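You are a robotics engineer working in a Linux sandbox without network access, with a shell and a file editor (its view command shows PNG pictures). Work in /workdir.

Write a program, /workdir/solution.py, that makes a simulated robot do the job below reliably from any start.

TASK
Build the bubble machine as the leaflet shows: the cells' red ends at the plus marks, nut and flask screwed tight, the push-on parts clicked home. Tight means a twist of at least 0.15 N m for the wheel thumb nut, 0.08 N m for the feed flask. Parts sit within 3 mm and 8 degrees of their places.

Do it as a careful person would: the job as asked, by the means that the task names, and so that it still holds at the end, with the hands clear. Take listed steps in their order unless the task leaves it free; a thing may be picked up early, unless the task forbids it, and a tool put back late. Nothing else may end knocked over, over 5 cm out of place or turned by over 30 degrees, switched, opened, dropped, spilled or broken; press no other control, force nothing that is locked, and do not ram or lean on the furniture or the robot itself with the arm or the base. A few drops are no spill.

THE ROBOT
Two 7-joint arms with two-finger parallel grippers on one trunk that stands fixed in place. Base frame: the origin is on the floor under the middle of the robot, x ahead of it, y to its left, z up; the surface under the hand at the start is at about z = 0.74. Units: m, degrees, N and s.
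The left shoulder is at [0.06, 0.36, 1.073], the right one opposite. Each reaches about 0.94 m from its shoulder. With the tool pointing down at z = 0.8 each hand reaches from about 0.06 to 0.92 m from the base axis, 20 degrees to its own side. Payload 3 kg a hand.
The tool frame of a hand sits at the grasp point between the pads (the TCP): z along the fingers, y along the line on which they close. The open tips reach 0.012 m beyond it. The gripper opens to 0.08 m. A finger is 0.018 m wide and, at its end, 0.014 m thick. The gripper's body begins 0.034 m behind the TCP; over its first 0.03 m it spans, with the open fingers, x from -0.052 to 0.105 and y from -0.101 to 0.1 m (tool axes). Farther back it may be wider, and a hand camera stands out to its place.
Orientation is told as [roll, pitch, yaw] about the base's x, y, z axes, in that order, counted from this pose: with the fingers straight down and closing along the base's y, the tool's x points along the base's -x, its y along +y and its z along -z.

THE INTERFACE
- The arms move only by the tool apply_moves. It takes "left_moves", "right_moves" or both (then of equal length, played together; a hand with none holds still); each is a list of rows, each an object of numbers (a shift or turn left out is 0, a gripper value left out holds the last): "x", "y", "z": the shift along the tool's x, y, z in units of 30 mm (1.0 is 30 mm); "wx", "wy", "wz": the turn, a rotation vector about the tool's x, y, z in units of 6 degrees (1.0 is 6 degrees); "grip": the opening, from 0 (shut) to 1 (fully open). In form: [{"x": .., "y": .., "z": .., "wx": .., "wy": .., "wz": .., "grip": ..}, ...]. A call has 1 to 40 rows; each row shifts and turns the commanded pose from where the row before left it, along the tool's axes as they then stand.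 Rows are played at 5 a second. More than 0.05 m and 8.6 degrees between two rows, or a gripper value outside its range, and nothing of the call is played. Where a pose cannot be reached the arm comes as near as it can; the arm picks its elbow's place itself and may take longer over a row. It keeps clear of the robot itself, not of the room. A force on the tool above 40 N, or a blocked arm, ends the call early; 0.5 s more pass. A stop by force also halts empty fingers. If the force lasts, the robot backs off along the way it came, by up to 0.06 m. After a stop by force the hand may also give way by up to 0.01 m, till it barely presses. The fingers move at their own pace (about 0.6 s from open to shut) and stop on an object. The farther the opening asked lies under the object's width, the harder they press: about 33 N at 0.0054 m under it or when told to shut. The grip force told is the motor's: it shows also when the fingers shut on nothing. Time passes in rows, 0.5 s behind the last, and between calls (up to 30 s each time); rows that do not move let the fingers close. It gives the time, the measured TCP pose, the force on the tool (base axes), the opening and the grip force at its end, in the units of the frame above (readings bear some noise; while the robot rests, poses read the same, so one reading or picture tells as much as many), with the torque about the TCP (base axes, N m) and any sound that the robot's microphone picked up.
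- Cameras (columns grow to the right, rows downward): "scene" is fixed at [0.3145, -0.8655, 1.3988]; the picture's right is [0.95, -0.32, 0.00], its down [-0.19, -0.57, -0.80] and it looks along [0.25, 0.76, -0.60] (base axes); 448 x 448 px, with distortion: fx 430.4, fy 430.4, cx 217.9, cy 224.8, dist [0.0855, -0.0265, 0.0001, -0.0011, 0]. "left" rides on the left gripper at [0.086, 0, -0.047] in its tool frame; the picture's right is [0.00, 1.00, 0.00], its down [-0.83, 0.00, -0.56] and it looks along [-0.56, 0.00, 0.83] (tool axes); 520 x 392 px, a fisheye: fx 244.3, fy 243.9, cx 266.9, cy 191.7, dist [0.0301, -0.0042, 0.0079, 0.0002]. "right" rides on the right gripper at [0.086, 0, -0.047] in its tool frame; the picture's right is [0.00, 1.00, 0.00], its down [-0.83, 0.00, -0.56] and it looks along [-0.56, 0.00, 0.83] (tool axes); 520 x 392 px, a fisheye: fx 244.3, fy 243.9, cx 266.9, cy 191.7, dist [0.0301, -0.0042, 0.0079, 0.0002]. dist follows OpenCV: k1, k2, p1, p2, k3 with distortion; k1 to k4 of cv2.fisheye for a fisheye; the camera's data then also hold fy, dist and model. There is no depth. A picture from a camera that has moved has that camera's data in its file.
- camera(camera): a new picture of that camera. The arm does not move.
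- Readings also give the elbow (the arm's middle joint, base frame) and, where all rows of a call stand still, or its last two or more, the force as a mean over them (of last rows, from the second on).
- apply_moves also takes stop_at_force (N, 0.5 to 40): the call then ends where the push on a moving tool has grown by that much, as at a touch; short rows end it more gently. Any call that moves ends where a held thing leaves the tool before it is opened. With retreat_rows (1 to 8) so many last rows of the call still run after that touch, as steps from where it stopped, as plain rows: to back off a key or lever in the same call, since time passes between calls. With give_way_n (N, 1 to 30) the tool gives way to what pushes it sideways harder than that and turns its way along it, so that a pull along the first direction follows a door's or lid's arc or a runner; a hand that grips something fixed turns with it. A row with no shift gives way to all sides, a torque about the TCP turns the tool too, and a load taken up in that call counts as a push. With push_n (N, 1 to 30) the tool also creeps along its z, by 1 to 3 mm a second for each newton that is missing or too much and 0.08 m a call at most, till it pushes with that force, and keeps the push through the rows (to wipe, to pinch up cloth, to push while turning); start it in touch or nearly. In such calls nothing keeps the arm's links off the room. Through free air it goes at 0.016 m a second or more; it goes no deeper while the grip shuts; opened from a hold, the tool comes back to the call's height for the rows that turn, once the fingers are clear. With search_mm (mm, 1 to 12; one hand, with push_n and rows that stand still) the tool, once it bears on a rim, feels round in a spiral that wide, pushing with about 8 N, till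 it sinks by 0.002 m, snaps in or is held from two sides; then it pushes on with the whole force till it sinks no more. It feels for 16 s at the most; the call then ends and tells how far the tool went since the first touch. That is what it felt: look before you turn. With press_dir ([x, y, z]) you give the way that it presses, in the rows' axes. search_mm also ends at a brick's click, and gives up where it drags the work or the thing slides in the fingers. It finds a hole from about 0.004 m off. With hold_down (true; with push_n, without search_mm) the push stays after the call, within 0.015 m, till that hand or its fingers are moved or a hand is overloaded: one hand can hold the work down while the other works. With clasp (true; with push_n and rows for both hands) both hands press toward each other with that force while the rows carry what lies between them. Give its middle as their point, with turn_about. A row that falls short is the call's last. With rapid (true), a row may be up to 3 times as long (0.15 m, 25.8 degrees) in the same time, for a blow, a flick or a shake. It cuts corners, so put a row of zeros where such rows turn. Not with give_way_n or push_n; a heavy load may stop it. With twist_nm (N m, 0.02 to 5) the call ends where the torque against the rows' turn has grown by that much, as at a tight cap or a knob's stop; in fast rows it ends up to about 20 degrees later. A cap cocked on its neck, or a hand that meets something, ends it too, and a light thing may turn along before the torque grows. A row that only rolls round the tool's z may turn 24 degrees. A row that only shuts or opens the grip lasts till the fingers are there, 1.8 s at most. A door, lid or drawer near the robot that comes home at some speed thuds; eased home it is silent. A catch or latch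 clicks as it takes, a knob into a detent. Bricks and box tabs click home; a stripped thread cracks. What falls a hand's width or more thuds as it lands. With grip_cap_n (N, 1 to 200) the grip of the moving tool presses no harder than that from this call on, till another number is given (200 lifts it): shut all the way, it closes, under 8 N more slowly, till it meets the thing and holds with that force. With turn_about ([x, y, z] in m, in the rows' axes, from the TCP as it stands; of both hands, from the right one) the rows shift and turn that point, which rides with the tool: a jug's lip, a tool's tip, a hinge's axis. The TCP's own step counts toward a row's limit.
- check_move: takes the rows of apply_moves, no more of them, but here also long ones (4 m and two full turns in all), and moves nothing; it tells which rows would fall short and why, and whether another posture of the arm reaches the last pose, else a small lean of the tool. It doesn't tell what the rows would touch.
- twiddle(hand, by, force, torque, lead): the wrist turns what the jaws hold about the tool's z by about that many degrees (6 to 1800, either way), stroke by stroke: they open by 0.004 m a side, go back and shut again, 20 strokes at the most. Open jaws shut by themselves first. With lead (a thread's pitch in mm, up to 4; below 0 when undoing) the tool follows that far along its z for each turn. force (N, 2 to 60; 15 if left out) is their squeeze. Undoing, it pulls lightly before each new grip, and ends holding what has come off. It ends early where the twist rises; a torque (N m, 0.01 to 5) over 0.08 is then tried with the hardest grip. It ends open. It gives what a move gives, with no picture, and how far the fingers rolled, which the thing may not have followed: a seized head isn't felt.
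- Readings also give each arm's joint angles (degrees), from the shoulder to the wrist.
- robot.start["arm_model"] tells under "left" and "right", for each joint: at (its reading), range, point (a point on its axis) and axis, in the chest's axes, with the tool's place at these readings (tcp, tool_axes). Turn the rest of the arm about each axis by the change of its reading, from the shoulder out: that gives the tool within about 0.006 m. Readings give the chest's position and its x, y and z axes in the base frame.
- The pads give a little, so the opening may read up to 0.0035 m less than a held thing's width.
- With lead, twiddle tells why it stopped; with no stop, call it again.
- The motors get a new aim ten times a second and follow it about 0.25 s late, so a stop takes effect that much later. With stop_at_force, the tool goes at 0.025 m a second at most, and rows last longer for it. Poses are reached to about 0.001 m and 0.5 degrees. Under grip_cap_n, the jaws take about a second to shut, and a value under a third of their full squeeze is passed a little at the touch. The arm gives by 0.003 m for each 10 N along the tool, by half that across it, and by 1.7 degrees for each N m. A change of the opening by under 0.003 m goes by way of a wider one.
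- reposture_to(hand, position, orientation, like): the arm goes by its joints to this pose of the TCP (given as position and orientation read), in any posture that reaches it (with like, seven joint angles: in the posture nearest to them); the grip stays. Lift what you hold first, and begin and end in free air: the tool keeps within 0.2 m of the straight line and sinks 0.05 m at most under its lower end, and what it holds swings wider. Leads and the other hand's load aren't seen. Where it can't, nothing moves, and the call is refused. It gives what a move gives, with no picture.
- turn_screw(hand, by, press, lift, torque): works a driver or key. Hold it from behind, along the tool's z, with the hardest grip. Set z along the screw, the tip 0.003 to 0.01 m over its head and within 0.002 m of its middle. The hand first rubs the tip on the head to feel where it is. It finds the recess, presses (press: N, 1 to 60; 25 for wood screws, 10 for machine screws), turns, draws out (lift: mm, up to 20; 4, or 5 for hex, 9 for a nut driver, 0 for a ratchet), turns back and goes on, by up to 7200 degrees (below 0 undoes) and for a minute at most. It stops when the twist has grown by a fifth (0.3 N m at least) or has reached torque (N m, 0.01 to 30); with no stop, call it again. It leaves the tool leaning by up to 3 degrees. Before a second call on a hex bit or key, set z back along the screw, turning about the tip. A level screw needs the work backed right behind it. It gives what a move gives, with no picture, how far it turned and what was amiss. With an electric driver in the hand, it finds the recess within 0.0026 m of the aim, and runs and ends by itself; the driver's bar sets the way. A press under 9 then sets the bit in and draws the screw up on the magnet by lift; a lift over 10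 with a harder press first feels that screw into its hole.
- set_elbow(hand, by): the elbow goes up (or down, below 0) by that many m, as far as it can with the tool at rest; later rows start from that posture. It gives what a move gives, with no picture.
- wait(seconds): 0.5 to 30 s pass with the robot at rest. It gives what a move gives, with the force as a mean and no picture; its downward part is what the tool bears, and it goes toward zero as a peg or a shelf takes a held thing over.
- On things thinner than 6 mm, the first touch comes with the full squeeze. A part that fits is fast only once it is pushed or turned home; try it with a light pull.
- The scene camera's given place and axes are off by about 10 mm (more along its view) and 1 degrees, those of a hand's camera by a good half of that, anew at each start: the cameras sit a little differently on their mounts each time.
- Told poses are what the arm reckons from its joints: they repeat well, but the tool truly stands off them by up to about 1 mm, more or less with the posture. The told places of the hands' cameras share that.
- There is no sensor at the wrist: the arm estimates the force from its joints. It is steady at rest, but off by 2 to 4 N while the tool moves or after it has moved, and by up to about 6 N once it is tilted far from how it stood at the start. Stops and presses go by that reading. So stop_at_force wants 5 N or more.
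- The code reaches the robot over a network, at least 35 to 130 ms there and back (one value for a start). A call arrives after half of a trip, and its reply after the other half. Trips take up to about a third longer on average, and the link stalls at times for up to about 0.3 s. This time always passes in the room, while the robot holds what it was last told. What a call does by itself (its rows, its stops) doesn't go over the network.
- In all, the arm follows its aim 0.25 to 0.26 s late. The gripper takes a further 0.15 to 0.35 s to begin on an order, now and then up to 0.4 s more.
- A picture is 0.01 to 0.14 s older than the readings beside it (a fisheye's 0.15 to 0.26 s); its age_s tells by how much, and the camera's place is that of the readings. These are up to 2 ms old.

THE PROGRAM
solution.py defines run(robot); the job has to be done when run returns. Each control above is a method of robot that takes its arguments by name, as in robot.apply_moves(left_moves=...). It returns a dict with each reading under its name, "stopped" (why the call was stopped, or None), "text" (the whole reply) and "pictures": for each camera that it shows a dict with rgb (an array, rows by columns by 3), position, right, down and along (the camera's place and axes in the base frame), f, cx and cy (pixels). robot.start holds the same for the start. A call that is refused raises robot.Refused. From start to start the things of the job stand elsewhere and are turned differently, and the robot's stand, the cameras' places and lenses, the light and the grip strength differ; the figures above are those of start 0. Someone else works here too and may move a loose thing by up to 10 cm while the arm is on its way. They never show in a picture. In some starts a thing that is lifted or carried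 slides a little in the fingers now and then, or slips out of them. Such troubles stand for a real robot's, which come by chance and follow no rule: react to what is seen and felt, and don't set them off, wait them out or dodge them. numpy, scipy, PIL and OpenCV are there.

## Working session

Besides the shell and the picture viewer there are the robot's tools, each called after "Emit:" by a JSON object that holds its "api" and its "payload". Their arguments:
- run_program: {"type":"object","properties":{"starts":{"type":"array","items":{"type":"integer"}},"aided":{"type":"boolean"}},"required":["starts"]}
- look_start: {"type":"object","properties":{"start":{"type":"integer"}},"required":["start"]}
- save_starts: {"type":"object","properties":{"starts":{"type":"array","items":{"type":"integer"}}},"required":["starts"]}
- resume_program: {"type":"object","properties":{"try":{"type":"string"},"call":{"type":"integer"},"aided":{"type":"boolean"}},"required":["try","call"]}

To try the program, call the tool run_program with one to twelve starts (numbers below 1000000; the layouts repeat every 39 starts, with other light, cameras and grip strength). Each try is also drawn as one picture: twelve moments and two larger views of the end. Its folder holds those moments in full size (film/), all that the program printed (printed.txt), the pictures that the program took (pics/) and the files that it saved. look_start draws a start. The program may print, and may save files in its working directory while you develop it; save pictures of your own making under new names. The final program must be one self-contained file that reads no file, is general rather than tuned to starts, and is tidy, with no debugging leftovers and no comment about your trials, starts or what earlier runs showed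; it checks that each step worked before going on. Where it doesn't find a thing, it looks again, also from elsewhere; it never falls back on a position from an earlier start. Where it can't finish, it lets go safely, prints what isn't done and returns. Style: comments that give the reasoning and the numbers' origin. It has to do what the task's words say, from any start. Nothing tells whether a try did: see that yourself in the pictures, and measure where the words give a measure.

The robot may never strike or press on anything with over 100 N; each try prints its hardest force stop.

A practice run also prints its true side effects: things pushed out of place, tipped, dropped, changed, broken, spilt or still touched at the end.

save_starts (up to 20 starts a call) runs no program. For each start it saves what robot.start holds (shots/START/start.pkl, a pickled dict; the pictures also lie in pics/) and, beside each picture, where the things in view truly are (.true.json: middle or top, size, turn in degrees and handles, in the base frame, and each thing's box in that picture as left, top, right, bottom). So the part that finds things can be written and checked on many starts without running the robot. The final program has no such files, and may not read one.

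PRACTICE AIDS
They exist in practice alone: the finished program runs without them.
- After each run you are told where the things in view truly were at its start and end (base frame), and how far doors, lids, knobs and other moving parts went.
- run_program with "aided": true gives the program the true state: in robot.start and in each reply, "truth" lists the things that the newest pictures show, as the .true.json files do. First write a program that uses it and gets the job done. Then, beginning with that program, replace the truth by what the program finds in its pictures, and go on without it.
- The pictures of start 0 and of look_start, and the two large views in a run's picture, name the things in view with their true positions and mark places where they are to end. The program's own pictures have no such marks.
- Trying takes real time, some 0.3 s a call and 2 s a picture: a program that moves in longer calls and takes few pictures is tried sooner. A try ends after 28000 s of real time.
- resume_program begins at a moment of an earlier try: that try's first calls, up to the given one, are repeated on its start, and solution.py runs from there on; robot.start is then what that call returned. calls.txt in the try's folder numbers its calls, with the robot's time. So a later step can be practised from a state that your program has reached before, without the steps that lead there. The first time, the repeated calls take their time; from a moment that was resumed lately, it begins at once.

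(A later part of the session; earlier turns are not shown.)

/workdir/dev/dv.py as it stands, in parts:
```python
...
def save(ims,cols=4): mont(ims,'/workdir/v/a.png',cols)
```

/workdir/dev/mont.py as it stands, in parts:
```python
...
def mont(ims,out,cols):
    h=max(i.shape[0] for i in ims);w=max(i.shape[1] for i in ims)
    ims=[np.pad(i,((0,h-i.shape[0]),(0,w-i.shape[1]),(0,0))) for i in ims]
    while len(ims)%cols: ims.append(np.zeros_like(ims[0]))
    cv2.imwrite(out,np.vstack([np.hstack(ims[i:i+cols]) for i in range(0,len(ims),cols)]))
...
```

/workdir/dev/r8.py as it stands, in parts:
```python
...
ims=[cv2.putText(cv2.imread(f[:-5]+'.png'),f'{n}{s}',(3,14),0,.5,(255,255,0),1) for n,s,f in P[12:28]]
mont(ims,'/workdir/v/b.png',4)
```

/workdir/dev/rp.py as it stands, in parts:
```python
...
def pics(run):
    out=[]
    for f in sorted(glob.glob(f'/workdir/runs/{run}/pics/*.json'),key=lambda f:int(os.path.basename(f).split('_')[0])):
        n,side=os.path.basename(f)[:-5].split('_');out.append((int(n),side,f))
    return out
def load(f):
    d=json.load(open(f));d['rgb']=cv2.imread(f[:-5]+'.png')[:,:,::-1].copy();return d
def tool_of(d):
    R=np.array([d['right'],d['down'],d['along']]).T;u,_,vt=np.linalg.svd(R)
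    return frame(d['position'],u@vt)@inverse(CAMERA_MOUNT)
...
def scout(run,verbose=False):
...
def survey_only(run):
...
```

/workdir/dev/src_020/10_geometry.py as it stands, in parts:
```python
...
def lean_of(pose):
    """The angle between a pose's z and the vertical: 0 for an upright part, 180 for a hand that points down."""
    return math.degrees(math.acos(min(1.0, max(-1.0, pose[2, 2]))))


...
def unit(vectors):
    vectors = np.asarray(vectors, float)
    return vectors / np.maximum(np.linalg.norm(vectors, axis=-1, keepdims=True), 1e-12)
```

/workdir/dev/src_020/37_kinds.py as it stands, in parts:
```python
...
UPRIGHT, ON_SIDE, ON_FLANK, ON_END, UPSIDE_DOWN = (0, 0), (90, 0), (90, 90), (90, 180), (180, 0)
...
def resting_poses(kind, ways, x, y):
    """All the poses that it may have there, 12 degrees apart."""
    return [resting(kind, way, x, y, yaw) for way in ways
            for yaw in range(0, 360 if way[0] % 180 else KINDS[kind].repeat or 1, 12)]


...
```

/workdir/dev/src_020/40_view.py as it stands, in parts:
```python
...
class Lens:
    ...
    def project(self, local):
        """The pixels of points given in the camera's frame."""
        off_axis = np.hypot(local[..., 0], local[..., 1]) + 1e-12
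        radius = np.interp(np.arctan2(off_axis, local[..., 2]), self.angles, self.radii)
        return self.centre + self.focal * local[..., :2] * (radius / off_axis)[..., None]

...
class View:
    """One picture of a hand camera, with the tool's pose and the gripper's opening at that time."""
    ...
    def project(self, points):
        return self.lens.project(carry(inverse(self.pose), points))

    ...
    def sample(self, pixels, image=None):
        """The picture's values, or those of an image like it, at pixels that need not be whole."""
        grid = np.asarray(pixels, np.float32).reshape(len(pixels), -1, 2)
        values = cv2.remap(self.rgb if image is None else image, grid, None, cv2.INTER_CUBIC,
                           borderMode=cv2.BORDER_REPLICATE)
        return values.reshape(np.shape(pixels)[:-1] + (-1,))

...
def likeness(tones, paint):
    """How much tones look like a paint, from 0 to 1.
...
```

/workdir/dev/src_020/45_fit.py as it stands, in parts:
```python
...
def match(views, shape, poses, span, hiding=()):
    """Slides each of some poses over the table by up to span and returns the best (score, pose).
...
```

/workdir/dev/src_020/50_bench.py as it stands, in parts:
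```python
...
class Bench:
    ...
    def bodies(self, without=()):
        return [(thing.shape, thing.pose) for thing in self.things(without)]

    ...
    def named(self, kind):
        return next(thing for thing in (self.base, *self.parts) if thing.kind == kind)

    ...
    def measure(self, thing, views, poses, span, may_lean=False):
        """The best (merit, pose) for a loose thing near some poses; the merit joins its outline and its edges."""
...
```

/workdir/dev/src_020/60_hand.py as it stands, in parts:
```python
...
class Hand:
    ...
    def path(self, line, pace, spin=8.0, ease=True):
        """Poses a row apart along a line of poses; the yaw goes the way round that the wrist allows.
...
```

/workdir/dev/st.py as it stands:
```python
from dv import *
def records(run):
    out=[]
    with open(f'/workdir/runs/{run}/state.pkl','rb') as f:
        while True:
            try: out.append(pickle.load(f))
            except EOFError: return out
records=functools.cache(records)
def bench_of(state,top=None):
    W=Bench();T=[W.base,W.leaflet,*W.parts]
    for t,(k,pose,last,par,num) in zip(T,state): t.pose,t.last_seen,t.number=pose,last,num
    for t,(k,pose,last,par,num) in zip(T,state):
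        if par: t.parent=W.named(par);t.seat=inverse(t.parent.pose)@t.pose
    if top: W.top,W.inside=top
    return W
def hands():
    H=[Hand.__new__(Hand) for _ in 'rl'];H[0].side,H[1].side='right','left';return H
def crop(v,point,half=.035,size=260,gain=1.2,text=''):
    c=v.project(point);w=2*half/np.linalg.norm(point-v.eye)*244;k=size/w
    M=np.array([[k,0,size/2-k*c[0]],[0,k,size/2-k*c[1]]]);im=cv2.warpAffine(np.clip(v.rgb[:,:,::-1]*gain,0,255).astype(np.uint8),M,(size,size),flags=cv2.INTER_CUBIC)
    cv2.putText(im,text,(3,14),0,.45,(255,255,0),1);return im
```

Emit:
{"api": "run_program", "payload": {"starts": [165,182,197,198,199,200,201,202,203,205,206,207]}}

```text
start 165: the program ran to its end; ended at 1182 s after 491 calls; force stops 0; side effects: none; picture: runs/020_start165/film.png
truly, at the start (base frame, m): machine base middle [0.5, -0.091, 0.792], turned -89.0 degrees; battery cell middle [0.36, 0.086, 0.752], turned 1.0 degrees; battery cell middle [0.527, 0.134, 0.747], turned 78.0 degrees; wheel gearbox middle [0.528, 0.324, 0.785], turned 117.0 degrees; drip dish middle [0.595, 0.169, 0.753], turned -127.0 degrees; foam wick middle [0.577, 0.098, 0.766], turned 34.0 degrees; bubble wand middle [0.376, -0.173, 0.747], turned 57.0 degrees; bubble wand middle [0.409, -0.311, 0.747], turned -88.0 degrees; bubble wand middle [0.534, -0.542, 0.747], turned 0.0 degrees; bubble wand middle [0.375, -0.414, 0.747], turned -86.0 degrees; bubble wand middle [0.342, -0.323, 0.747], turned -85.0 degrees; bubble wand middle [0.544, -0.455, 0.747], turned -143.0 degrees; wheel hub middle [0.719, -0.202, 0.749], turned 101.0 degrees; battery cover middle [0.377, -0.035, 0.75], turned -98.0 degrees; speed knob middle [0.617, -0.225,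 0.749], turned -129.0 degrees; fan motor middle [0.387, 0.228, 0.759], turned -114.0 degrees
truly, at the end (base frame, m): machine base middle [0.5, -0.091, 0.792], turned -89.0 degrees; wheel gearbox middle [0.525, -0.079, 0.805], turned 92.0 degrees; drip dish middle [0.527, -0.153, 0.773], turned -68.0 degrees; foam wick middle [0.527, -0.153, 0.79], turned 20.0 degrees; bubble wand middle [0.576, -0.05, 0.829], turned 30.0 degrees; bubble wand middle [0.474, -0.108, 0.829], turned -150.0 degrees; bubble wand middle [0.526, -0.021, 0.829], turned 89.0 degrees; bubble wand middle [0.475, -0.049, 0.829], turned 150.0 degrees; bubble wand middle [0.575, -0.109, 0.829], turned -30.0 degrees; bubble wand middle [0.524, -0.137, 0.829], turned -90.0 degrees; wheel hub middle [0.525, -0.079, 0.827], turned 150.0 degrees; battery cover middle [0.457, -0.08, 0.77], turned -89.0 degrees; speed knob middle [0.454, 0.018, 0.769], turned -175.0 degrees; fan motor middle [0.523, -0.004, 0.779], turned -173.0 degrees; fan middle [0.523, -0.004, 0.798], turned -18.0 degrees; air duct middle [0.523, -0.004, 0.788], turned -106.0 degrees
The bubble machine is built.

start 182: the program ran to its end; ended at 1095 s after 527 calls; force stops 0; side effects: none; picture: runs/020_start182/film.png
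truly, at the start (base frame, m): machine base middle [0.735, -0.064, 0.792], turned -89.0 degrees; battery cell middle [0.534, 0.097, 0.747], turned 107.0 degrees; battery cell middle [0.57, 0.262, 0.747], turned -161.0 degrees; wheel gearbox middle [0.73, 0.21, 0.785], turned -15.0 degrees; drip dish middle [0.607, 0.37, 0.753], turned -98.0 degrees; foam wick middle [0.86, 0.262, 0.766], turned -52.0 degrees; bubble wand middle [0.659, -0.272, 0.747], turned -52.0 degrees; bubble wand middle [0.567, -0.314, 0.747], turned -92.0 degrees; bubble wand middle [0.579, -0.127, 0.747], turned 168.0 degrees; bubble wand middle [0.669, -0.384, 0.747], turned 165.0 degrees; bubble wand middle [0.875, -0.161, 0.747], turned 164.0 degrees; bubble wand middle [0.87, -0.046, 0.747], turned 82.0 degrees; wheel hub middle [0.762, -0.286, 0.749], turned -74.0 degrees; battery cover middle [0.607, 0.0, 0.75], turned -95.0 degrees; speed knob middle [0.545, -0.031, 0.749], turned 58.0 degrees; fan motor middle [0.619, 0.256, 0.759], turned 156.0 degrees
truly, at the end (base frame, m): machine base middle [0.735, -0.063, 0.792], turned -89.0 degrees; wheel gearbox middle [0.761, -0.051, 0.805], turned 91.0 degrees; drip dish middle [0.763, -0.126, 0.773], turned -89.0 degrees; foam wick middle [0.763, -0.126, 0.79], turned -119.0 degrees; bubble wand middle [0.762, -0.11, 0.828], turned -88.0 degrees; bubble wand middle [0.711, -0.082, 0.828], turned -148.0 degrees; bubble wand middle [0.71, -0.023, 0.828], turned 152.0 degrees; bubble wand middle [0.812, -0.08, 0.828], turned -28.0 degrees; bubble wand middle [0.76, 0.007, 0.828], turned 92.0 degrees; bubble wand middle [0.923, -0.104, 0.747], turned 87.0 degrees; wheel hub middle [0.761, -0.051, 0.827], turned -88.0 degrees; battery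 cover middle [0.692, -0.053, 0.77], turned -89.0 degrees; speed knob middle [0.691, 0.045, 0.769], turned -17.0 degrees; fan middle [0.759, 0.024, 0.798], turned -17.0 degrees; air duct middle [0.759, 0.024, 0.788], turned -48.0 degrees; wheel thumb nut middle [0.792, -0.425, 0.748], turned 38.0 degrees
the bubble wand isn't where it was; trying again
Stopped: the bubble wand couldn't be mounted
Not in place: wheel thumb nut, feed flask, bubble wand, feed arm.

start 197: the program ran to its end; ended at 1137 s after 492 calls; force stops 0; side effects: none; picture: runs/020_start197/film.png
truly, at the start (base frame, m): machine base middle [0.574, -0.026, 0.792], turned -95.0 degrees; battery cell middle [0.422, 0.219, 0.75], turned 125.0 degrees; battery cell middle [0.421, 0.058, 0.747], turned -40.0 degrees; wheel gearbox middle [0.718, 0.111, 0.785], turned 38.0 degrees; drip dish middle [0.741, 0.181, 0.753], turned -179.0 degrees; foam wick middle [0.411, 0.342, 0.766], turned 80.0 degrees; bubble wand middle [0.433, -0.251, 0.747], turned -177.0 degrees; bubble wand middle [0.428, -0.478, 0.747], turned -129.0 degrees; bubble wand middle [0.656, -0.25, 0.747], turned 104.0 degrees; bubble wand middle [0.458, -0.367, 0.747], turned -90.0 degrees; bubble wand middle [0.55, -0.309, 0.747], turned -11.0 degrees; bubble wand middle [0.434, -0.174, 0.747], turned 144.0 degrees; wheel hub middle [0.746, -0.325, 0.749], turned 4.0 degrees; battery cover middle [0.45, -0.049, 0.75], turned -85.0 degrees; speed knob middle [0.441, -0.302, 0.749], turned 100.0 degrees; fan motor middle [0.584, 0.154, 0.759], turned 18.0 degrees
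truly, at the end (base frame, m): machine base middle [0.573, -0.028, 0.792], turned -95.0 degrees; wheel gearbox middle [0.599, -0.019, 0.805], turned 85.0 degrees; drip dish middle [0.592, -0.094, 0.773], turned -50.0 degrees; foam wick middle [0.592, -0.094, 0.79], turned 51.0 degrees; bubble wand middle [0.647, -0.052, 0.829], turned -35.0 degrees; bubble wand middle [0.593, -0.076, 0.829], turned -96.0 degrees; bubble wand middle [0.606, 0.039, 0.829], turned 84.0 degrees; bubble wand middle [0.546, -0.042, 0.829], turned -156.0 degrees; bubble wand middle [0.652, 0.005, 0.829], turned 24.0 degrees; bubble wand middle [0.552, 0.015, 0.829], turned 144.0 degrees; wheel hub middle [0.599, -0.019, 0.827], turned 24.0 degrees; battery cover middle [0.531, -0.013, 0.77], turned -95.0 degrees; speed knob middle [0.54, 0.085, 0.769], turned 79.0 degrees; fan motor middle [0.606, 0.056, 0.779], turned 59.0 degrees; fan middle [0.606, 0.056, 0.798], turned 121.0 degrees; air duct middle [0.606, 0.056, 0.788], turned 62.0 degrees
The bubble machine is built.

start 198: the program ran to its end; ended at 1207 s after 515 calls; force stops 0; side effects: none; picture: runs/020_start198/film.png
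truly, at the start (base frame, m): machine base middle [0.527, -0.204, 0.792], turned -92.0 degrees; battery cell middle [0.35, 0.034, 0.747], turned -92.0 degrees; battery cell middle [0.53, 0.004, 0.753], turned -86.0 degrees; wheel gearbox middle [0.552, 0.237, 0.785], turned -172.0 degrees; drip dish middle [0.549, 0.109, 0.753], turned -90.0 degrees; foam wick middle [0.63, 0.144, 0.766], turned -35.0 degrees; bubble wand middle [0.451, -0.465, 0.747], turned -86.0 degrees; bubble wand middle [0.64, -0.475, 0.747], turned 15.0 degrees; bubble wand middle [0.393, -0.383, 0.747], turned 168.0 degrees; bubble wand middle [0.507, -0.556, 0.747], turned 3.0 degrees; bubble wand middle [0.662, -0.188, 0.747], turned 75.0 degrees; bubble wand middle [0.411, -0.551, 0.747], turned 28.0 degrees; wheel hub middle [0.684, -0.303, 0.749], turned -92.0 degrees; battery cover middle [0.404, -0.027, 0.75], turned 95.0 degrees; speed knob middle [0.381, -0.283, 0.749], turned -62.0 degrees; fan motor middle [0.586, 0.029, 0.759], turned -107.0 degrees
truly, at the end (base frame, m): machine base middle [0.529, -0.205, 0.792], turned -92.0 degrees; wheel gearbox middle [0.554, -0.194, 0.805], turned 89.0 degrees; drip dish middle [0.553, -0.269, 0.773], turned -26.0 degrees; foam wick middle [0.553, -0.269, 0.79], turned -38.0 degrees; bubble wand middle [0.505, -0.224, 0.829], turned -148.0 degrees; bubble wand middle [0.553, -0.136, 0.829], turned 92.0 degrees; bubble wand middle [0.556, -0.252, 0.829], turned -88.0 degrees; bubble wand middle [0.503, -0.166, 0.829], turned 152.0 degrees; bubble wand middle [0.604, -0.164, 0.829], turned 32.0 degrees; bubble wand middle [0.605, -0.221, 0.829], turned -28.0 degrees; wheel hub middle [0.554, -0.194, 0.827], turned -28.0 degrees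; battery cover middle [0.487, -0.192, 0.77], turned 87.0 degrees; speed knob middle [0.49, -0.094, 0.769], turned 55.0 degrees; fan middle [0.557, -0.119, 0.798], turned 52.0 degrees; air duct middle [0.557, -0.119, 0.788], turned -129.0 degrees; wheel thumb nut middle [0.554, -0.194, 0.844], turned 29.0 degrees
the battery cover isn't where it was; trying again
The bubble machine is built.

start 199: the program ran to its end; ended at 1218 s after 516 calls; force stops 0; side effects: none; picture: runs/020_start199/film.png
truly, at the start (base frame, m): machine base middle [0.513, 0.02, 0.792], turned -87.0 degrees; battery cell middle [0.366, 0.216, 0.753], turned -88.0 degrees; battery cell middle [0.412, 0.218, 0.753], turned -88.0 degrees; wheel gearbox middle [0.517, 0.228, 0.785], turned -98.0 degrees; drip dish middle [0.522, 0.386, 0.753], turned -59.0 degrees; foam wick middle [0.39, 0.343, 0.766], turned 125.0 degrees; bubble wand middle [0.664, 0.029, 0.747], turned -65.0 degrees; bubble wand middle [0.474, -0.181, 0.747], turned -88.0 degrees; bubble wand middle [0.415, -0.277, 0.747], turned 58.0 degrees; bubble wand middle [0.478, -0.399, 0.747], turned 15.0 degrees; bubble wand middle [0.609, -0.26, 0.747], turned -126.0 degrees; bubble wand middle [0.624, -0.169, 0.747], turned -8.0 degrees; wheel hub middle [0.717, -0.289, 0.749], turned -4.0 degrees; battery cover middle [0.381, 0.086, 0.75], turned 72.0 degrees; speed knob middle [0.566, 0.214, 0.749], turned -5.0 degrees; fan motor middle [0.447, 0.47, 0.759], turned -150.0 degrees
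truly, at the end (base frame, m): machine base middle [0.513, 0.02, 0.792], turned -87.0 degrees; wheel gearbox middle [0.537, 0.033, 0.805], turned -86.0 degrees; drip dish middle [0.542, -0.042, 0.773], turned -78.0 degrees; foam wick middle [0.542, -0.043, 0.79], turned 110.0 degrees; bubble wand middle [0.584, 0.067, 0.829], turned 36.0 degrees; bubble wand middle [0.49, -0.001, 0.829], turned -144.0 degrees; bubble wand middle [0.484, 0.057, 0.829], turned 156.0 degrees; bubble wand middle [0.531, 0.091, 0.829], turned 96.0 degrees; bubble wand middle [0.543, -0.025, 0.829], turned -84.0 degrees; bubble wand middle [0.59, 0.009, 0.829], turned -24.0 degrees; wheel hub middle [0.537, 0.033, 0.827], turned 36.0 degrees; battery cover middle [0.469, 0.029, 0.77], turned 93.0 degrees; speed knob middle [0.464, 0.127, 0.769], turned -29.0 degrees; fan middle [0.533, 0.108, 0.798], turned -160.0 degrees; air duct middle [0.533, 0.108, 0.788], turned -23.0 degrees; wheel thumb nut middle [0.537, 0.033, 0.844], turned -86.0 degrees
The bubble machine is built.

start 200: the program ran to its end; ended at 1148 s after 491 calls; force stops 0; side effects: none; picture: runs/020_start200/film.png
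truly, at the start (base frame, m): machine base middle [0.522, -0.07, 0.792], turned -90.0 degrees; battery cell middle [0.486, 0.194, 0.747], turned 148.0 degrees; battery cell middle [0.561, 0.262, 0.747], turned -4.0 degrees; wheel gearbox middle [0.66, 0.247, 0.785], turned -30.0 degrees; drip dish middle [0.709, 0.135, 0.753], turned -105.0 degrees; foam wick middle [0.551, 0.13, 0.766], turned -26.0 degrees; bubble wand middle [0.392, -0.295, 0.747], turned 80.0 degrees; bubble wand middle [0.511, -0.366, 0.747], turned -175.0 degrees; bubble wand middle [0.394, -0.186, 0.747], turned -122.0 degrees; bubble wand middle [0.609, -0.265, 0.747], turned -152.0 degrees; bubble wand middle [0.479, -0.27, 0.747], turned 28.0 degrees; bubble wand middle [0.427, -0.454, 0.747], turned -109.0 degrees; wheel hub middle [0.663, -0.475, 0.749], turned -59.0 degrees; battery cover middle [0.374, -0.043, 0.75], turned -80.0 degrees; speed knob middle [0.689, -0.233, 0.749], turned -10.0 degrees; fan motor middle [0.711, -0.048, 0.759], turned -154.0 degrees
truly, at the end (base frame, m): machine base middle [0.52, -0.072, 0.792], turned -90.0 degrees; wheel gearbox middle [0.545, -0.061, 0.805], turned -89.0 degrees; drip dish middle [0.546, -0.135, 0.773], turned 29.0 degrees; foam wick middle [0.546, -0.136, 0.79], turned 17.0 degrees; bubble wand middle [0.496, -0.03, 0.829], turned 149.0 degrees; bubble wand middle [0.494, -0.088, 0.829], turned -151.0 degrees; bubble wand middle [0.595, -0.091, 0.829], turned -31.0 degrees; bubble wand middle [0.546, -0.003, 0.829], turned 89.0 degrees; bubble wand middle [0.596, -0.032, 0.829], turned 29.0 degrees; bubble wand middle [0.544, -0.119, 0.829], turned -91.0 degrees; wheel hub middle [0.545, -0.061, 0.827], turned -31.0 degrees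; battery cover middle [0.477, -0.061, 0.77], turned -90.0 degrees; speed knob middle [0.476, 0.037, 0.769], turned 34.0 degrees; fan middle [0.544, 0.014, 0.798], turned 54.0 degrees; air duct middle [0.544, 0.014, 0.788], turned 155.0 degrees; wheel thumb nut middle [0.545, -0.061, 0.844], turned 120.0 degrees
The bubble machine is built.

start 201: the program ran to its end; ended at 1086 s after 474 calls; force stops 0; side effects: none; picture: runs/020_start201/film.png
truly, at the start (base frame, m): machine base middle [0.643, -0.052, 0.792], turned -89.0 degrees; battery cell middle [0.458, 0.325, 0.747], turned 89.0 degrees; battery cell middle [0.538, 0.164, 0.753], turned -102.0 degrees; wheel gearbox middle [0.66, 0.153, 0.785], turned 119.0 degrees; drip dish middle [0.555, 0.377, 0.753], turned -25.0 degrees; foam wick middle [0.724, 0.247, 0.766], turned -29.0 degrees; bubble wand middle [0.8, -0.29, 0.747], turned -69.0 degrees; bubble wand middle [0.496, -0.508, 0.747], turned 174.0 degrees; bubble wand middle [0.822, -0.089, 0.747], turned 14.0 degrees; bubble wand middle [0.491, -0.294, 0.747], turned 27.0 degrees; bubble wand middle [0.497, -0.149, 0.747], turned 29.0 degrees; bubble wand middle [0.709, -0.457, 0.747], turned -57.0 degrees; wheel hub middle [0.698, -0.298, 0.749], turned -93.0 degrees; battery cover middle [0.504, -0.002, 0.75], turned -117.0 degrees; speed knob middle [0.577, -0.236, 0.749], turned -15.0 degrees; fan motor middle [0.631, 0.273, 0.759], turned 94.0 degrees
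truly, at the end (base frame, m): machine base middle [0.643, -0.052, 0.792], turned -89.0 degrees; wheel gearbox middle [0.668, -0.04, 0.805], turned 92.0 degrees; drip dish middle [0.67, -0.115, 0.773], turned 7.0 degrees; foam wick middle [0.67, -0.116, 0.79], turned -36.0 degrees; bubble wand middle [0.619, -0.072, 0.829], turned -147.0 degrees; bubble wand middle [0.671, -0.099, 0.829], turned -87.0 degrees; bubble wand middle [0.616, -0.014, 0.829], turned 153.0 degrees; bubble wand middle [0.665, 0.018, 0.829], turned 94.0 degrees; bubble wand middle [0.717, -0.009, 0.829], turned 34.0 degrees; bubble wand middle [0.72, -0.067, 0.829], turned -27.0 degrees; wheel hub middle [0.668, -0.04, 0.827], turned -87.0 degrees; battery cover middle [0.6, -0.041, 0.77], turned -90.0 degrees; speed knob middle [0.599, 0.057, 0.769], turned 0.0 degrees; fan motor middle [0.667, 0.035, 0.779], turned 4.0 degrees; fan middle [0.667, 0.035, 0.798], turned -161.0 degrees; air duct middle [0.667, 0.035, 0.788], turned -26.0 degrees
The bubble machine is built.

start 202: the program ran to its end; ended at 1124 s after 501 calls; force stops 0; side effects: none; picture: runs/020_start202/film.png
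truly, at the start (base frame, m): machine base middle [0.583, 0.018, 0.792], turned -92.0 degrees; battery cell middle [0.415, 0.297, 0.747], turned 140.0 degrees; battery cell middle [0.631, 0.26, 0.747], turned -31.0 degrees; wheel gearbox middle [0.479, 0.298, 0.785], turned 74.0 degrees; drip dish middle [0.453, 0.45, 0.753], turned 63.0 degrees; foam wick middle [0.549, 0.376, 0.766], turned -169.0 degrees; bubble wand middle [0.631, -0.414, 0.747], turned -57.0 degrees; bubble wand middle [0.469, -0.389, 0.747], turned -70.0 degrees; bubble wand middle [0.814, -0.308, 0.747], turned -158.0 degrees; bubble wand middle [0.647, -0.197, 0.747], turned 71.0 degrees; bubble wand middle [0.507, -0.194, 0.747], turned 48.0 degrees; bubble wand middle [0.419, -0.147, 0.747], turned -136.0 degrees; wheel hub middle [0.767, -0.192, 0.749], turned 56.0 degrees; battery cover middle [0.418, 0.003, 0.75], turned 95.0 degrees; speed knob middle [0.513, -0.265, 0.749], turned 1.0 degrees; fan motor middle [0.71, 0.02, 0.759], turned 164.0 degrees
truly, at the end (base frame, m): machine base middle [0.583, 0.018, 0.792], turned -92.0 degrees; battery cell middle [0.542, 0.065, 0.767], turned -92.0 degrees; battery cell middle [0.539, -0.001, 0.767], turned -92.0 degrees; wheel gearbox middle [0.479, 0.298, 0.785], turned 74.0 degrees; drip dish middle [0.453, 0.45, 0.753], turned 63.0 degrees; foam wick middle [0.549, 0.376, 0.766], turned -169.0 degrees; bubble wand middle [0.631, -0.414, 0.747], turned -57.0 degrees; bubble wand middle [0.469, -0.389, 0.747], turned -70.0 degrees; bubble wand middle [0.814, -0.308, 0.747], turned -158.0 degrees; bubble wand middle [0.647, -0.197, 0.747], turned 71.0 degrees; bubble wand middle [0.507, -0.194, 0.747], turned 48.0 degrees; bubble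 wand middle [0.419, -0.147, 0.747], turned -136.0 degrees; wheel hub middle [0.767, -0.192, 0.749], turned 56.0 degrees; battery cover middle [0.418, 0.003, 0.75], turned 95.0 degrees; speed knob middle [0.512, -0.263, 0.749], turned 1.0 degrees; fan motor middle [0.71, 0.02, 0.759], turned 164.0 degrees
the battery cell slipped out of the fingers; trying again
the fingers didn't close on the battery cell; trying again
the fingers didn't close on the battery cell; trying again
Stopped: the speed knob couldn't be mounted
Not in place: wheel hub, battery cover, air duct, drip dish, wheel thumb nut, wheel gearbox, foam wick, feed flask, fan, bubble wand, bubble wand, bubble wand, bubble wand, bubble wand, bubble wand, feed arm, speed knob, fan motor.

start 203: the program ran to its end; ended at 1321 s after 547 calls; force stops 0; side effects: none; picture: runs/020_start203/film.png
truly, at the start (base frame, m): machine base middle [0.503, 0.029, 0.792], turned -85.0 degrees; battery cell middle [0.477, 0.36, 0.747], turned 2.0 degrees; battery cell middle [0.5, 0.388, 0.747], turned 171.0 degrees; wheel gearbox middle [0.593, 0.313, 0.785], turned -80.0 degrees; drip dish middle [0.634, 0.408, 0.753], turned -135.0 degrees; foam wick middle [0.326, 0.042, 0.766], turned -55.0 degrees; bubble wand middle [0.523, -0.187, 0.747], turned 98.0 degrees; bubble wand middle [0.388, -0.27, 0.747], turned -156.0 degrees; bubble wand middle [0.389, -0.363, 0.747], turned -102.0 degrees; bubble wand middle [0.373, -0.091, 0.747], turned 106.0 degrees; bubble wand middle [0.506, -0.286, 0.747], turned 177.0 degrees; bubble wand middle [0.703, -0.276, 0.747], turned 153.0 degrees; wheel hub middle [0.698, -0.127, 0.749], turned 101.0 degrees; battery cover middle [0.386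, 0.13, 0.75], turned -88.0 degrees; speed knob middle [0.365, -0.19, 0.749], turned 45.0 degrees; fan motor middle [0.71, 0.073, 0.759], turned -118.0 degrees
truly, at the end (base frame, m): machine base middle [0.503, 0.029, 0.792], turned -85.0 degrees; wheel gearbox middle [0.527, 0.043, 0.805], turned -84.0 degrees; drip dish middle [0.534, -0.031, 0.773], turned -143.0 degrees; foam wick middle [0.534, -0.031, 0.79], turned -87.0 degrees; bubble wand middle [0.524, 0.101, 0.829], turned 94.0 degrees; bubble wand middle [0.479, 0.011, 0.829], turned -146.0 degrees; bubble wand middle [0.475, 0.069, 0.829], turned 154.0 degrees; bubble wand middle [0.576, 0.075, 0.829], turned 34.0 degrees; bubble wand middle [0.53, -0.015, 0.829], turned -86.0 degrees; bubble wand middle [0.579, 0.017, 0.829], turned -26.0 degrees; wheel hub middle [0.527, 0.043, 0.827], turned 154.0 degrees; battery cover middle [0.459, 0.037, 0.77], turned -85.0 degrees; speed knob middle [0.451, 0.135, 0.769], turned 47.0 degrees; fan middle [0.521, 0.117, 0.798], turned -157.0 degrees; air duct middle [0.521, 0.117, 0.788], turned 80.0 degrees; wheel thumb nut middle [0.527, 0.043, 0.844], turned -97.0 degrees
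the feed arm slipped out of the fingers; trying again
Not in place: feed flask.

start 205: the program ran to its end; ended at 1112 s after 489 calls; force stops 0; side effects: none; picture: runs/020_start205/film.png
truly, at the start (base frame, m): machine base middle [0.579, -0.104, 0.792], turned -90.0 degrees; battery cell middle [0.386, 0.161, 0.747], turned -111.0 degrees; battery cell middle [0.502, 0.124, 0.753], turned -97.0 degrees; wheel gearbox middle [0.661, 0.252, 0.785], turned -69.0 degrees; drip dish middle [0.54, 0.251, 0.753], turned 73.0 degrees; foam wick middle [0.448, 0.25, 0.766], turned 27.0 degrees; bubble wand middle [0.423, -0.33, 0.747], turned 48.0 degrees; bubble wand middle [0.462, -0.156, 0.747], turned 95.0 degrees; bubble wand middle [0.596, -0.514, 0.747], turned -25.0 degrees; bubble wand middle [0.538, -0.41, 0.747], turned -87.0 degrees; bubble wand middle [0.525, -0.3, 0.747], turned 107.0 degrees; bubble wand middle [0.677, -0.365, 0.747], turned 115.0 degrees; wheel hub middle [0.395, -0.474, 0.749], turned -122.0 degrees; battery cover middle [0.441, -0.009, 0.75], turned -71.0 degrees; speed knob middle [0.399, -0.128, 0.749], turned 105.0 degrees; fan motor middle [0.434, 0.339, 0.759], turned 37.0 degrees
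truly, at the end (base frame, m): machine base middle [0.578, -0.106, 0.792], turned -90.0 degrees; wheel gearbox middle [0.604, -0.094, 0.805], turned -89.0 degrees; drip dish middle [0.604, -0.17, 0.773], turned 57.0 degrees; foam wick middle [0.605, -0.171, 0.79], turned 21.0 degrees; bubble wand middle [0.555, -0.125, 0.829], turned -147.0 degrees; bubble wand middle [0.601, -0.036, 0.829], turned 93.0 degrees; bubble wand middle [0.653, -0.062, 0.829], turned 33.0 degrees; bubble wand middle [0.606, -0.152, 0.829], turned -87.0 degrees; bubble wand middle [0.552, -0.067, 0.829], turned 153.0 degrees; bubble wand middle [0.656, -0.12, 0.829], turned -27.0 degrees; wheel hub middle [0.604, -0.094, 0.827], turned -27.0 degrees; battery cover middle [0.535, -0.095, 0.77], turned -90.0 degrees; speed knob middle [0.535, 0.003, 0.769], turned 180.0 degrees; fan motor middle [0.603, -0.02, 0.779], turned -39.0 degrees; fan middle [0.603, -0.02, 0.798], turned -161.0 degrees; air duct middle [0.603, -0.02, 0.788], turned 41.0 degrees
The bubble machine is built.

start 206: the program ran to its end; ended at 1596 s after 676 calls; force stops 0; side effects: none; picture: runs/020_start206/film.png
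truly, at the start (base frame, m): machine base middle [0.622, -0.03, 0.792], turned 88.0 degrees; battery cell middle [0.448, 0.188, 0.75], turned -21.0 degrees; battery cell middle [0.496, 0.144, 0.747], turned -9.0 degrees; wheel gearbox middle [0.674, 0.153, 0.785], turned 175.0 degrees; drip dish middle [0.596, 0.322, 0.753], turned -113.0 degrees; foam wick middle [0.687, 0.274, 0.766], turned -108.0 degrees; bubble wand middle [0.459, -0.223, 0.747], turned -102.0 degrees; bubble wand middle [0.484, -0.419, 0.747], turned 162.0 degrees; bubble wand middle [0.537, -0.29, 0.747], turned 80.0 degrees; bubble wand middle [0.588, -0.396, 0.747], turned 70.0 degrees; bubble wand middle [0.75, -0.299, 0.747], turned -66.0 degrees; bubble wand middle [0.707, -0.221, 0.747], turned -175.0 degrees; wheel hub middle [0.816, -0.194, 0.749], turned 97.0 degrees; battery cover middle [0.481, 0.031, 0.75], turned -92.0 degrees; speed knob middle [0.451, -0.328, 0.749], turned -48.0 degrees; fan motor middle [0.509, -0.115, 0.759], turned -133.0 degrees
truly, at the end (base frame, m): machine base middle [0.62, -0.036, 0.792], turned 88.0 degrees; wheel gearbox middle [0.595, -0.047, 0.805], turned -90.0 degrees; drip dish middle [0.597, 0.029, 0.773], turned 150.0 degrees; foam wick middle [0.597, 0.029, 0.79], turned -147.0 degrees; bubble wand middle [0.593, -0.105, 0.829], turned -91.0 degrees; bubble wand middle [0.544, -0.075, 0.829], turned -152.0 degrees; bubble wand middle [0.597, 0.011, 0.829], turned 89.0 degrees; bubble wand middle [0.646, -0.019, 0.829], turned 29.0 degrees; bubble wand middle [0.644, -0.078, 0.829], turned -32.0 degrees; bubble wand middle [0.546, -0.016, 0.829], turned 149.0 degrees; wheel hub middle [0.595, -0.047, 0.827], turned 148.0 degrees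; battery cover middle [0.663, -0.048, 0.77], turned -92.0 degrees; speed knob middle [0.66, -0.146, 0.769], turned -6.0 degrees; fan middle [0.593, -0.121, 0.798], turned 88.0 degrees; air duct middle [0.593, -0.121, 0.788], turned 95.0 degrees; wheel thumb nut middle [0.595, -0.047, 0.844], turned 45.0 degrees
the fan motor slipped out of the fingers; trying again
the drip dish has turned in the fingers; trying again
the feed flask isn't where it was; trying again
The bubble machine is built.

start 207: the program ran to its end; ended at 1247 s after 539 calls; force stops 0; side effects: none; picture: runs/020_start207/film.png
truly, at the start (base frame, m): machine base middle [0.567, -0.12, 0.792], turned -93.0 degrees; battery cell middle [0.446, 0.19, 0.747], turned 52.0 degrees; battery cell middle [0.512, 0.193, 0.747], turned -50.0 degrees; wheel gearbox middle [0.747, 0.26, 0.785], turned -29.0 degrees; drip dish middle [0.585, 0.19, 0.753], turned 49.0 degrees; foam wick middle [0.67, 0.327, 0.766], turned -130.0 degrees; bubble wand middle [0.436, -0.145, 0.747], turned 168.0 degrees; bubble wand middle [0.418, -0.308, 0.747], turned -109.0 degrees; bubble wand middle [0.446, -0.549, 0.747], turned -123.0 degrees; bubble wand middle [0.674, -0.296, 0.747], turned -6.0 degrees; bubble wand middle [0.579, -0.313, 0.747], turned 93.0 degrees; bubble wand middle [0.411, -0.214, 0.747], turned -19.0 degrees; wheel hub middle [0.692, -0.392, 0.749], turned -2.0 degrees; battery cover middle [0.451, -0.035, 0.75], turned -91.0 degrees; speed knob middle [0.696, 0.082, 0.749], turned 45.0 degrees; fan motor middle [0.388, -0.074, 0.759], turned -121.0 degrees
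truly, at the end (base frame, m): machine base middle [0.567, -0.12, 0.792], turned -93.0 degrees; wheel gearbox middle [0.593, -0.109, 0.805], turned -92.0 degrees; drip dish middle [0.59, -0.184, 0.773], turned 104.0 degrees; foam wick middle [0.59, -0.185, 0.79], turned -165.0 degrees; bubble wand middle [0.593, -0.168, 0.829], turned -91.0 degrees; bubble wand middle [0.543, -0.138, 0.829], turned -151.0 degrees; bubble wand middle [0.644, -0.139, 0.829], turned -30.0 degrees; bubble wand middle [0.544, -0.08, 0.829], turned 149.0 degrees; bubble wand middle [0.594, -0.051, 0.829], turned 89.0 degrees; bubble wand middle [0.644, -0.081, 0.829], turned 30.0 degrees; wheel hub middle [0.593, -0.11, 0.827], turned 29.0 degrees; battery cover middle [0.525, -0.106, 0.77], turned -93.0 degrees; speed knob middle [0.53, -0.008, 0.769], turned -5.0 degrees; fan middle [0.597, -0.035, 0.798], turned -93.0 degrees; air duct middle [0.597, -0.035, 0.788], turned -9.0 degrees; wheel thumb nut middle [0.593, -0.109, 0.844], turned -91.0 degrees
the battery cell slipped out of the fingers; trying again
the bubble wand slipped out of the fingers; trying again
The bubble machine is built.
```

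View /workdir/runs/020_start202/film.png

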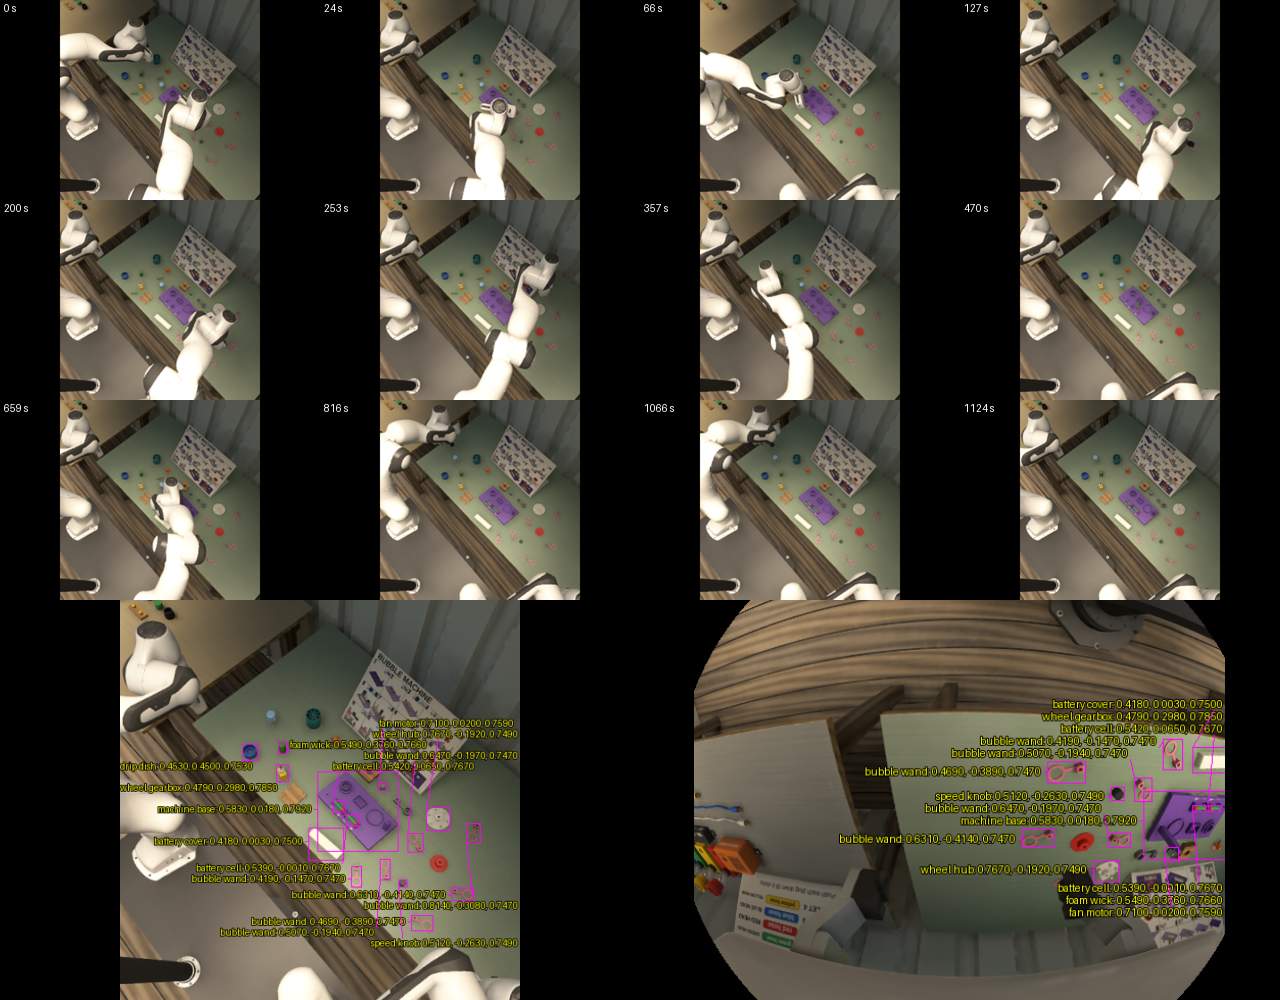

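```bash
cd /workdir/dev; cat > r9.py <<'EOF'
from rp import *
run=sys.argv[1];a,b=int(sys.argv[2]),int(sys.argv[3])
P=[p for p in pics(run) if p[1]!='scene' and a<=p[0]<=b]
for n,s,f in P: T=tool_of(load(f));print(n,s[0],(T[:3,3]*1000).round().astype(int),round(180-lean_of(T)),end=' | ')
if len(sys.argv)>4:
    ims=[cv2.putText(cv2.imread(f[:-5]+'.png'),f'{n}{s}',(3,14),0,.5,(255,255,0),1) for n,s,f in P]
    mont(ims,'/workdir/v/b.png',int(sys.argv[4]))
EOF
python r9.py 020_start202 60 999
```

```text
61 l [693 433 962] 0 | 65 l [444 428 963] 0 | 68 l [445 230 962] 0 | 75 r [ 522 -294  945] 0 | 78 r [ 483 -258  944] 0 | 82 r [ 711 -105  913] 12 | 87 r [ 706 -108  893] 12 | 92 r [ 704 -102  853] 12 | 96 r [ 492 -287  943] 0 | 99 r [ 541 -271  944] 0 | 103 r [ 498 -237  944] 0 | 108 r [ 516 -265  854] 12 | 113 r [ 509 -267  854] 12 | 118 r [ 510 -261  855] 12 | 123 r [ 322 -140  944] 0 | 127 r [ 347 -533  945] 0 | 131 r [ 594 -550  944] 0 | 134 r [ 826 -428  944] 0 | 138 r [780 -98 984] 0 | 141 r [ 595 -329  943] 0 | 145 r [732 -87 954] 12 | 148 r [ 787  -66 1054] 12 | 151 r [781 -62 994] 12 | 157 l [322 139 943] 0 | 160 l [348 532 943] 0 | 164 l [594 549 942] 0 | 167 l [826 426 942] 0 | 170 l [778  97 983] 0 | 174 l [595 329 942] 0 | 177 l [775 326 992] 12 | 181 l [819 326 952] 12 | 184 l [ 819  321 1052] 12 | 191 r [416 298 799] 0 | 204 l [520 115 943] 0 | 207 l [471  92 942] 0 | 212 l [562   3 870] 12 | 215 l [557   8 869] 12 | 218 l [555   2 890] 12 | 226 r [543  24 827] 22 | 237 l [578  26 941] 0 | 240 l [529   8 943] 0 | 244 l [574  12 889] 12 | 249 l [569  17 869] 12 | 252 l [567  11 889] 12 | 259 r [564  21 831] 0 | 270 l [592  35 943] 0 | 273 l [541  16 943] 0 | 277 l [562   3 869] 12 | 280 l [558   9 870] 12 | 284 l [555   4 889] 12 | 290 r [567  19 821] 37 | 298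 r [ 502 -313  787] 37 | 305 r [ 510 -300  799] 0 | 314 r [542  66 800] 0 | 320 r [542  65 818] 0 | 325 l [588 213 831] 7 | 333 l [596 498 804] 7 | 340 l [632 259 798] 0 | 348 l [539  -4 798] 0 | 355 l [539  -3 817] 1 | 360 r [ 321 -140  944] 0 | 363 r [ 347 -533  944] 0 | 366 r [ 595 -551  944] 0 | 369 r [ 826 -428  943] 0 | 372 r [780 -98 984] 0 | 376 r [ 596 -329  944] 0 | 380 r [ 747 -616  855] 12 | 384 r [ 811 -642  854] 12 | 388 r [ 804 -633  854] 12 | 393 l [321 140 941] 0 | 396 l [347 533 941] 0 | 400 l [593 549 944] 1 | 403 l [825 426 943] 0 | 406 l [778  99 983] 0 | 409 l [595 329 942] 0 | 413 r [727 -75 953] 12 | 416 r [ 783  -54 1033] 12 | 420 r [781 -48 973] 12 | 423 r [ 322 -140  942] 0 | 427 r [ 349 -533  943] 0 | 430 r [ 594 -549  943] 0 | 433 r [ 826 -428  943] 0 | 436 r [780 -99 982] 0 | 439 r [ 596 -329  944] 0 | 443 r [731 -89 954] 12 | 446 r [ 787  -70 1054] 12 | 449 r [786 -62 994] 12 | 455 l [320 139 942] 0 | 459 l [347 531 942] 0 | 462 l [593 549 942] 0 | 465 l [825 426 941] 0 | 469 l [779  98 984] 0 | 472 l [596 329 942] 0 | 475 l [ 772  321 1013] 12 | 478 l [ 841  318 1033] 12 | 481 l [ 827  312 1053] 12 | 486 r [ 320 -140  943] 0 | 489 r [ 346 -533  944] 0 | 492 r [ 594 -550  945] 0 | 496 r [ 826 -428  945] 0 | 499 r [779 -98 983] 0 | 502 r [ 595 -330  944] 0 | 505 r [725 -74 954] 12 | 508 r [ 784  -49 1034] 12 | 511 r [778 -45 974] 12 | 516 l [323 139 943] 0 | 519 l [347 533 941] 0 | 523 l [594 548 942] 0 | 526 l [825 426 942] 0 | 529 l [777  98 983] 0 | 532 l [595 329 942] 0 | 537 r [ 743 -620  854] 12 | 541 r [ 812 -647  854] 12 | 545 r [ 801 -638  853] 12 | 
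```

```bash
cd /workdir/dev; cat >> rp.py <<'EOF'
def cached(run):
    """the surveyed Fitter, with all of the run's views by number"""
    fn=f'/tmp/sv2_{run}.pkl'
    S=scout(run)
    if not os.path.exists(fn):
        S=survey_only(run);B=S.bench
        pickle.dump(([(t.pose,t.last_seen) for t in (B.base,B.leaflet,*B.parts)],B.top,B.inside,[(h.lens.error,h.lens.table_hue) for h in S.hands]),open(fn,'wb'))
    st,top,ins,ls=pickle.load(open(fn,'rb'));B=S.bench;B.top,B.inside=top,ins
    for t,(p,l) in zip((B.base,B.leaflet,*B.parts),st): t.pose,t.last_seen=p,l
    for h,(e,u) in zip(S.hands,ls): h.lens.error,h.lens.table_hue=e,u
    P={n:(s,f) for n,s,f in pics(run) if n}
    def V(n,opening=.08):
        s,f=P[n];d=load(f);v=View(d,S.hands[int(s=='left')].lens,tool_of(d),opening);v.n=n;return v
    S.V=V;S.ns=sorted(P);return S
G['dev_finds']=lambda *a:None
np.set_printoptions(precision=3,suppress=True)
EOF
cat > s1.py <<'EOF'
from rp import *
S=cached('020_start202');B=S.bench
for t in [B.base,B.leaflet,*B.parts]:
    if t.pose is None: print(t.kind,t.last_seen)
p=np.array([.513,-.265,.749]);k=B.named('knob');ims=[]
for n in (26,29,33,37,75,78,96,99,103,108,113,118):
    n=min(S.ns,key=lambda m:abs(m-n));v=S.V(n)
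    t=v.sample(v.project(p+(0,0,.009))[None],v.tones)[0].ravel();t2=v.sample(v.project(p+unit((v.eye-p)*(1,1,0))*.0105)[None],v.tones)[0].ravel()
    m,pose=B.measure(k,[v],resting_poses('knob',[UPRIGHT],*p[:2]),.01)
    print(n,t,likeness(t,'black').round(2),likeness(t,'sheen').round(2),t2,likeness(t2,'black').round(2),round(m,2),match([v],k.shape,resting_poses('knob',[UPRIGHT],*p[:2]),.01,B.bodies())[0]);ims.append(crop(v,p,text=str(n),half=.025))
save(ims)
EOF
python s1.py; sed -n 48,53p ../src/35_models.py; sed -n 36,70p ../src/45_fit.py
```

```text
knob [ 0.514 -0.264  0.751]
25 [0.03  0.021 0.027] 0.02 0.18 [0.02  0.014 0.009] 0.02 0.0 0.0
28 [-0.03  -0.024 -0.032] 0.02 0.11 [-0.038 -0.033 -0.04 ] 0.03 0.0 1.2060959168097564e-17
32 [-0.725 -0.826 -0.662] 0.95 0.95 [-1.593 -1.568 -1.517] 0.15 0.58 0.3306417225154641
35 [-0.609 -0.707 -0.585] 1.0 1.0 [-1.55  -1.456 -1.485] 0.02 0.56 0.319193600385617
75 [-0.37  -0.478 -0.325] 1.0 1.0 [-1.763 -1.723 -1.655] 0.05 0.71 0.5059516250446279
78 [-0.561 -0.674 -0.547] 1.0 1.0 [-1.315 -1.262 -1.184] 0.05 0.63 0.3988707757765247
96 [-0.582 -0.684 -0.549] 1.0 1.0 [-1.46  -1.452 -1.467] 0.09 0.67 0.44666121199324327
99 [-0.464 -0.592 -0.432] 1.0 1.0 [-1.588 -1.535 -1.534] 0.05 0.7 0.4984256422162381
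103 [-0.521 -0.646 -0.505] 1.0 1.0 [-1.343 -1.281 -1.142] 0.01 0.63 0.39772062250637114
108 [-0.653 -0.741 -0.508] 0.13 0.13 [-1.774 -1.763 -1.846] 0.01 0.0 0.14211645016725036
113 [-0.781 -0.869 -0.692] 0.65 0.65 [-1.313 -1.32  -1.216] 0.27 0.6 0.3825572020372117
118 [-0.705 -0.794 -0.656] 0.99 0.99 [-1.307 -1.253 -1.155] 0.03 0.64 0.4263043686679509
    "plate": base_shape(plate_only=True),
    "cell": Shape(rod("green", 6.8, 0, 38.7), rod("red", 6.8, 38.7, 48.6), rod("mirror", 2.6, 48.6, 50)),
    "knob": Shape(lathe("black", [(0, 11.5), (3.5, 11.5), (3.5, 0), (10.5, 0), (10.5, 11.3), (11, 11.8), (11, 16.4),
                                  (9.6, 18), (0, 18)]), rod("sheen", 9.6, 18, 18.05)),
    "cover": Shape(*square_tube("white", (62.8, 13.3), (65.3, 15.8), 0.4, 17.9),
                   block("white", (-65.3, 65.3), (-15.8, 15.8), (17.9, 19.9))),
    for view in views:
        slant = min(2.0, np.linalg.norm((middle - view.eye)[:2]) / abs(view.eye[2] - middle[2]))
        patch = Patch(view, middle, math.ceil((shape.radius + 0.6 * height * slant) / step) + 4 + slide, step, hiding)
        inner = (slice(slide, -slide or None),) * 2
        likes = [likeness(patch.tones, paint) for paint in paints]
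        own = np.max(likes, axis=0)
        layers = np.dstack([*(0.7 * like + 0.3 * own - patch.table for like in likes), -own, np.ones_like(own)])
        layers = (layers * patch.seen[..., None]).astype(np.float32)
        rays = patch.rays[inner]
        for i, pose in enumerate(poses):
            depth, piece, _ = shape.cast(pose, patch.eye, rays.reshape(-1, 3))
            code = codes[piece].reshape(rays.shape[:2])
            away = cv2.distanceTransform((piece < 0).reshape(code.shape).astype(np.uint8), cv2.DIST_L2, 3)
            whole[i] = max(whole[i], (code >= 0).sum())
            code[depth.reshape(code.shape) > patch.depth[inner] + MM] = -1
            masks = [*(code == k for k in range(len(paints))), (away > 1.5) & (away < 4), code >= 0]
            sums = [cv2.matchTemplate(layers[..., k], mask.astype(np.float32), cv2.TM_CCORR)
                    for k, mask in enumerate(masks)]
            gains[i] += sum(sums[:-1])
            areas[i] += sums[-1]
    # Less than half an outline seen, in all the views together, is too little to go by.
    scores = gains / np.maximum(areas, 0.5 * whole[:, None, None] + 1)
    i, x, y = np.unravel_index(scores.argmax(), scores.shape)
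    return float(scores[i, x, y]), shifted(poses[i], np.array([x - slide, y - slide, 0]) * step)


def slopes(function, count, step=1e-6):
    """The derivatives of a function of so many numbers at zero, as columns, and its value there."""
    value = function(np.zeros(count))
    return np.column_stack([(function(step * way) - value) / step for way in np.eye(count)]), value


def robust_step(jacobian, misses, trust, reach, stiffness, offset):
    """The least-squares step that ignores stray edges; stiffness and offset describe what was known before."""
    step = np.zeros(jacobian.shape[1])
```

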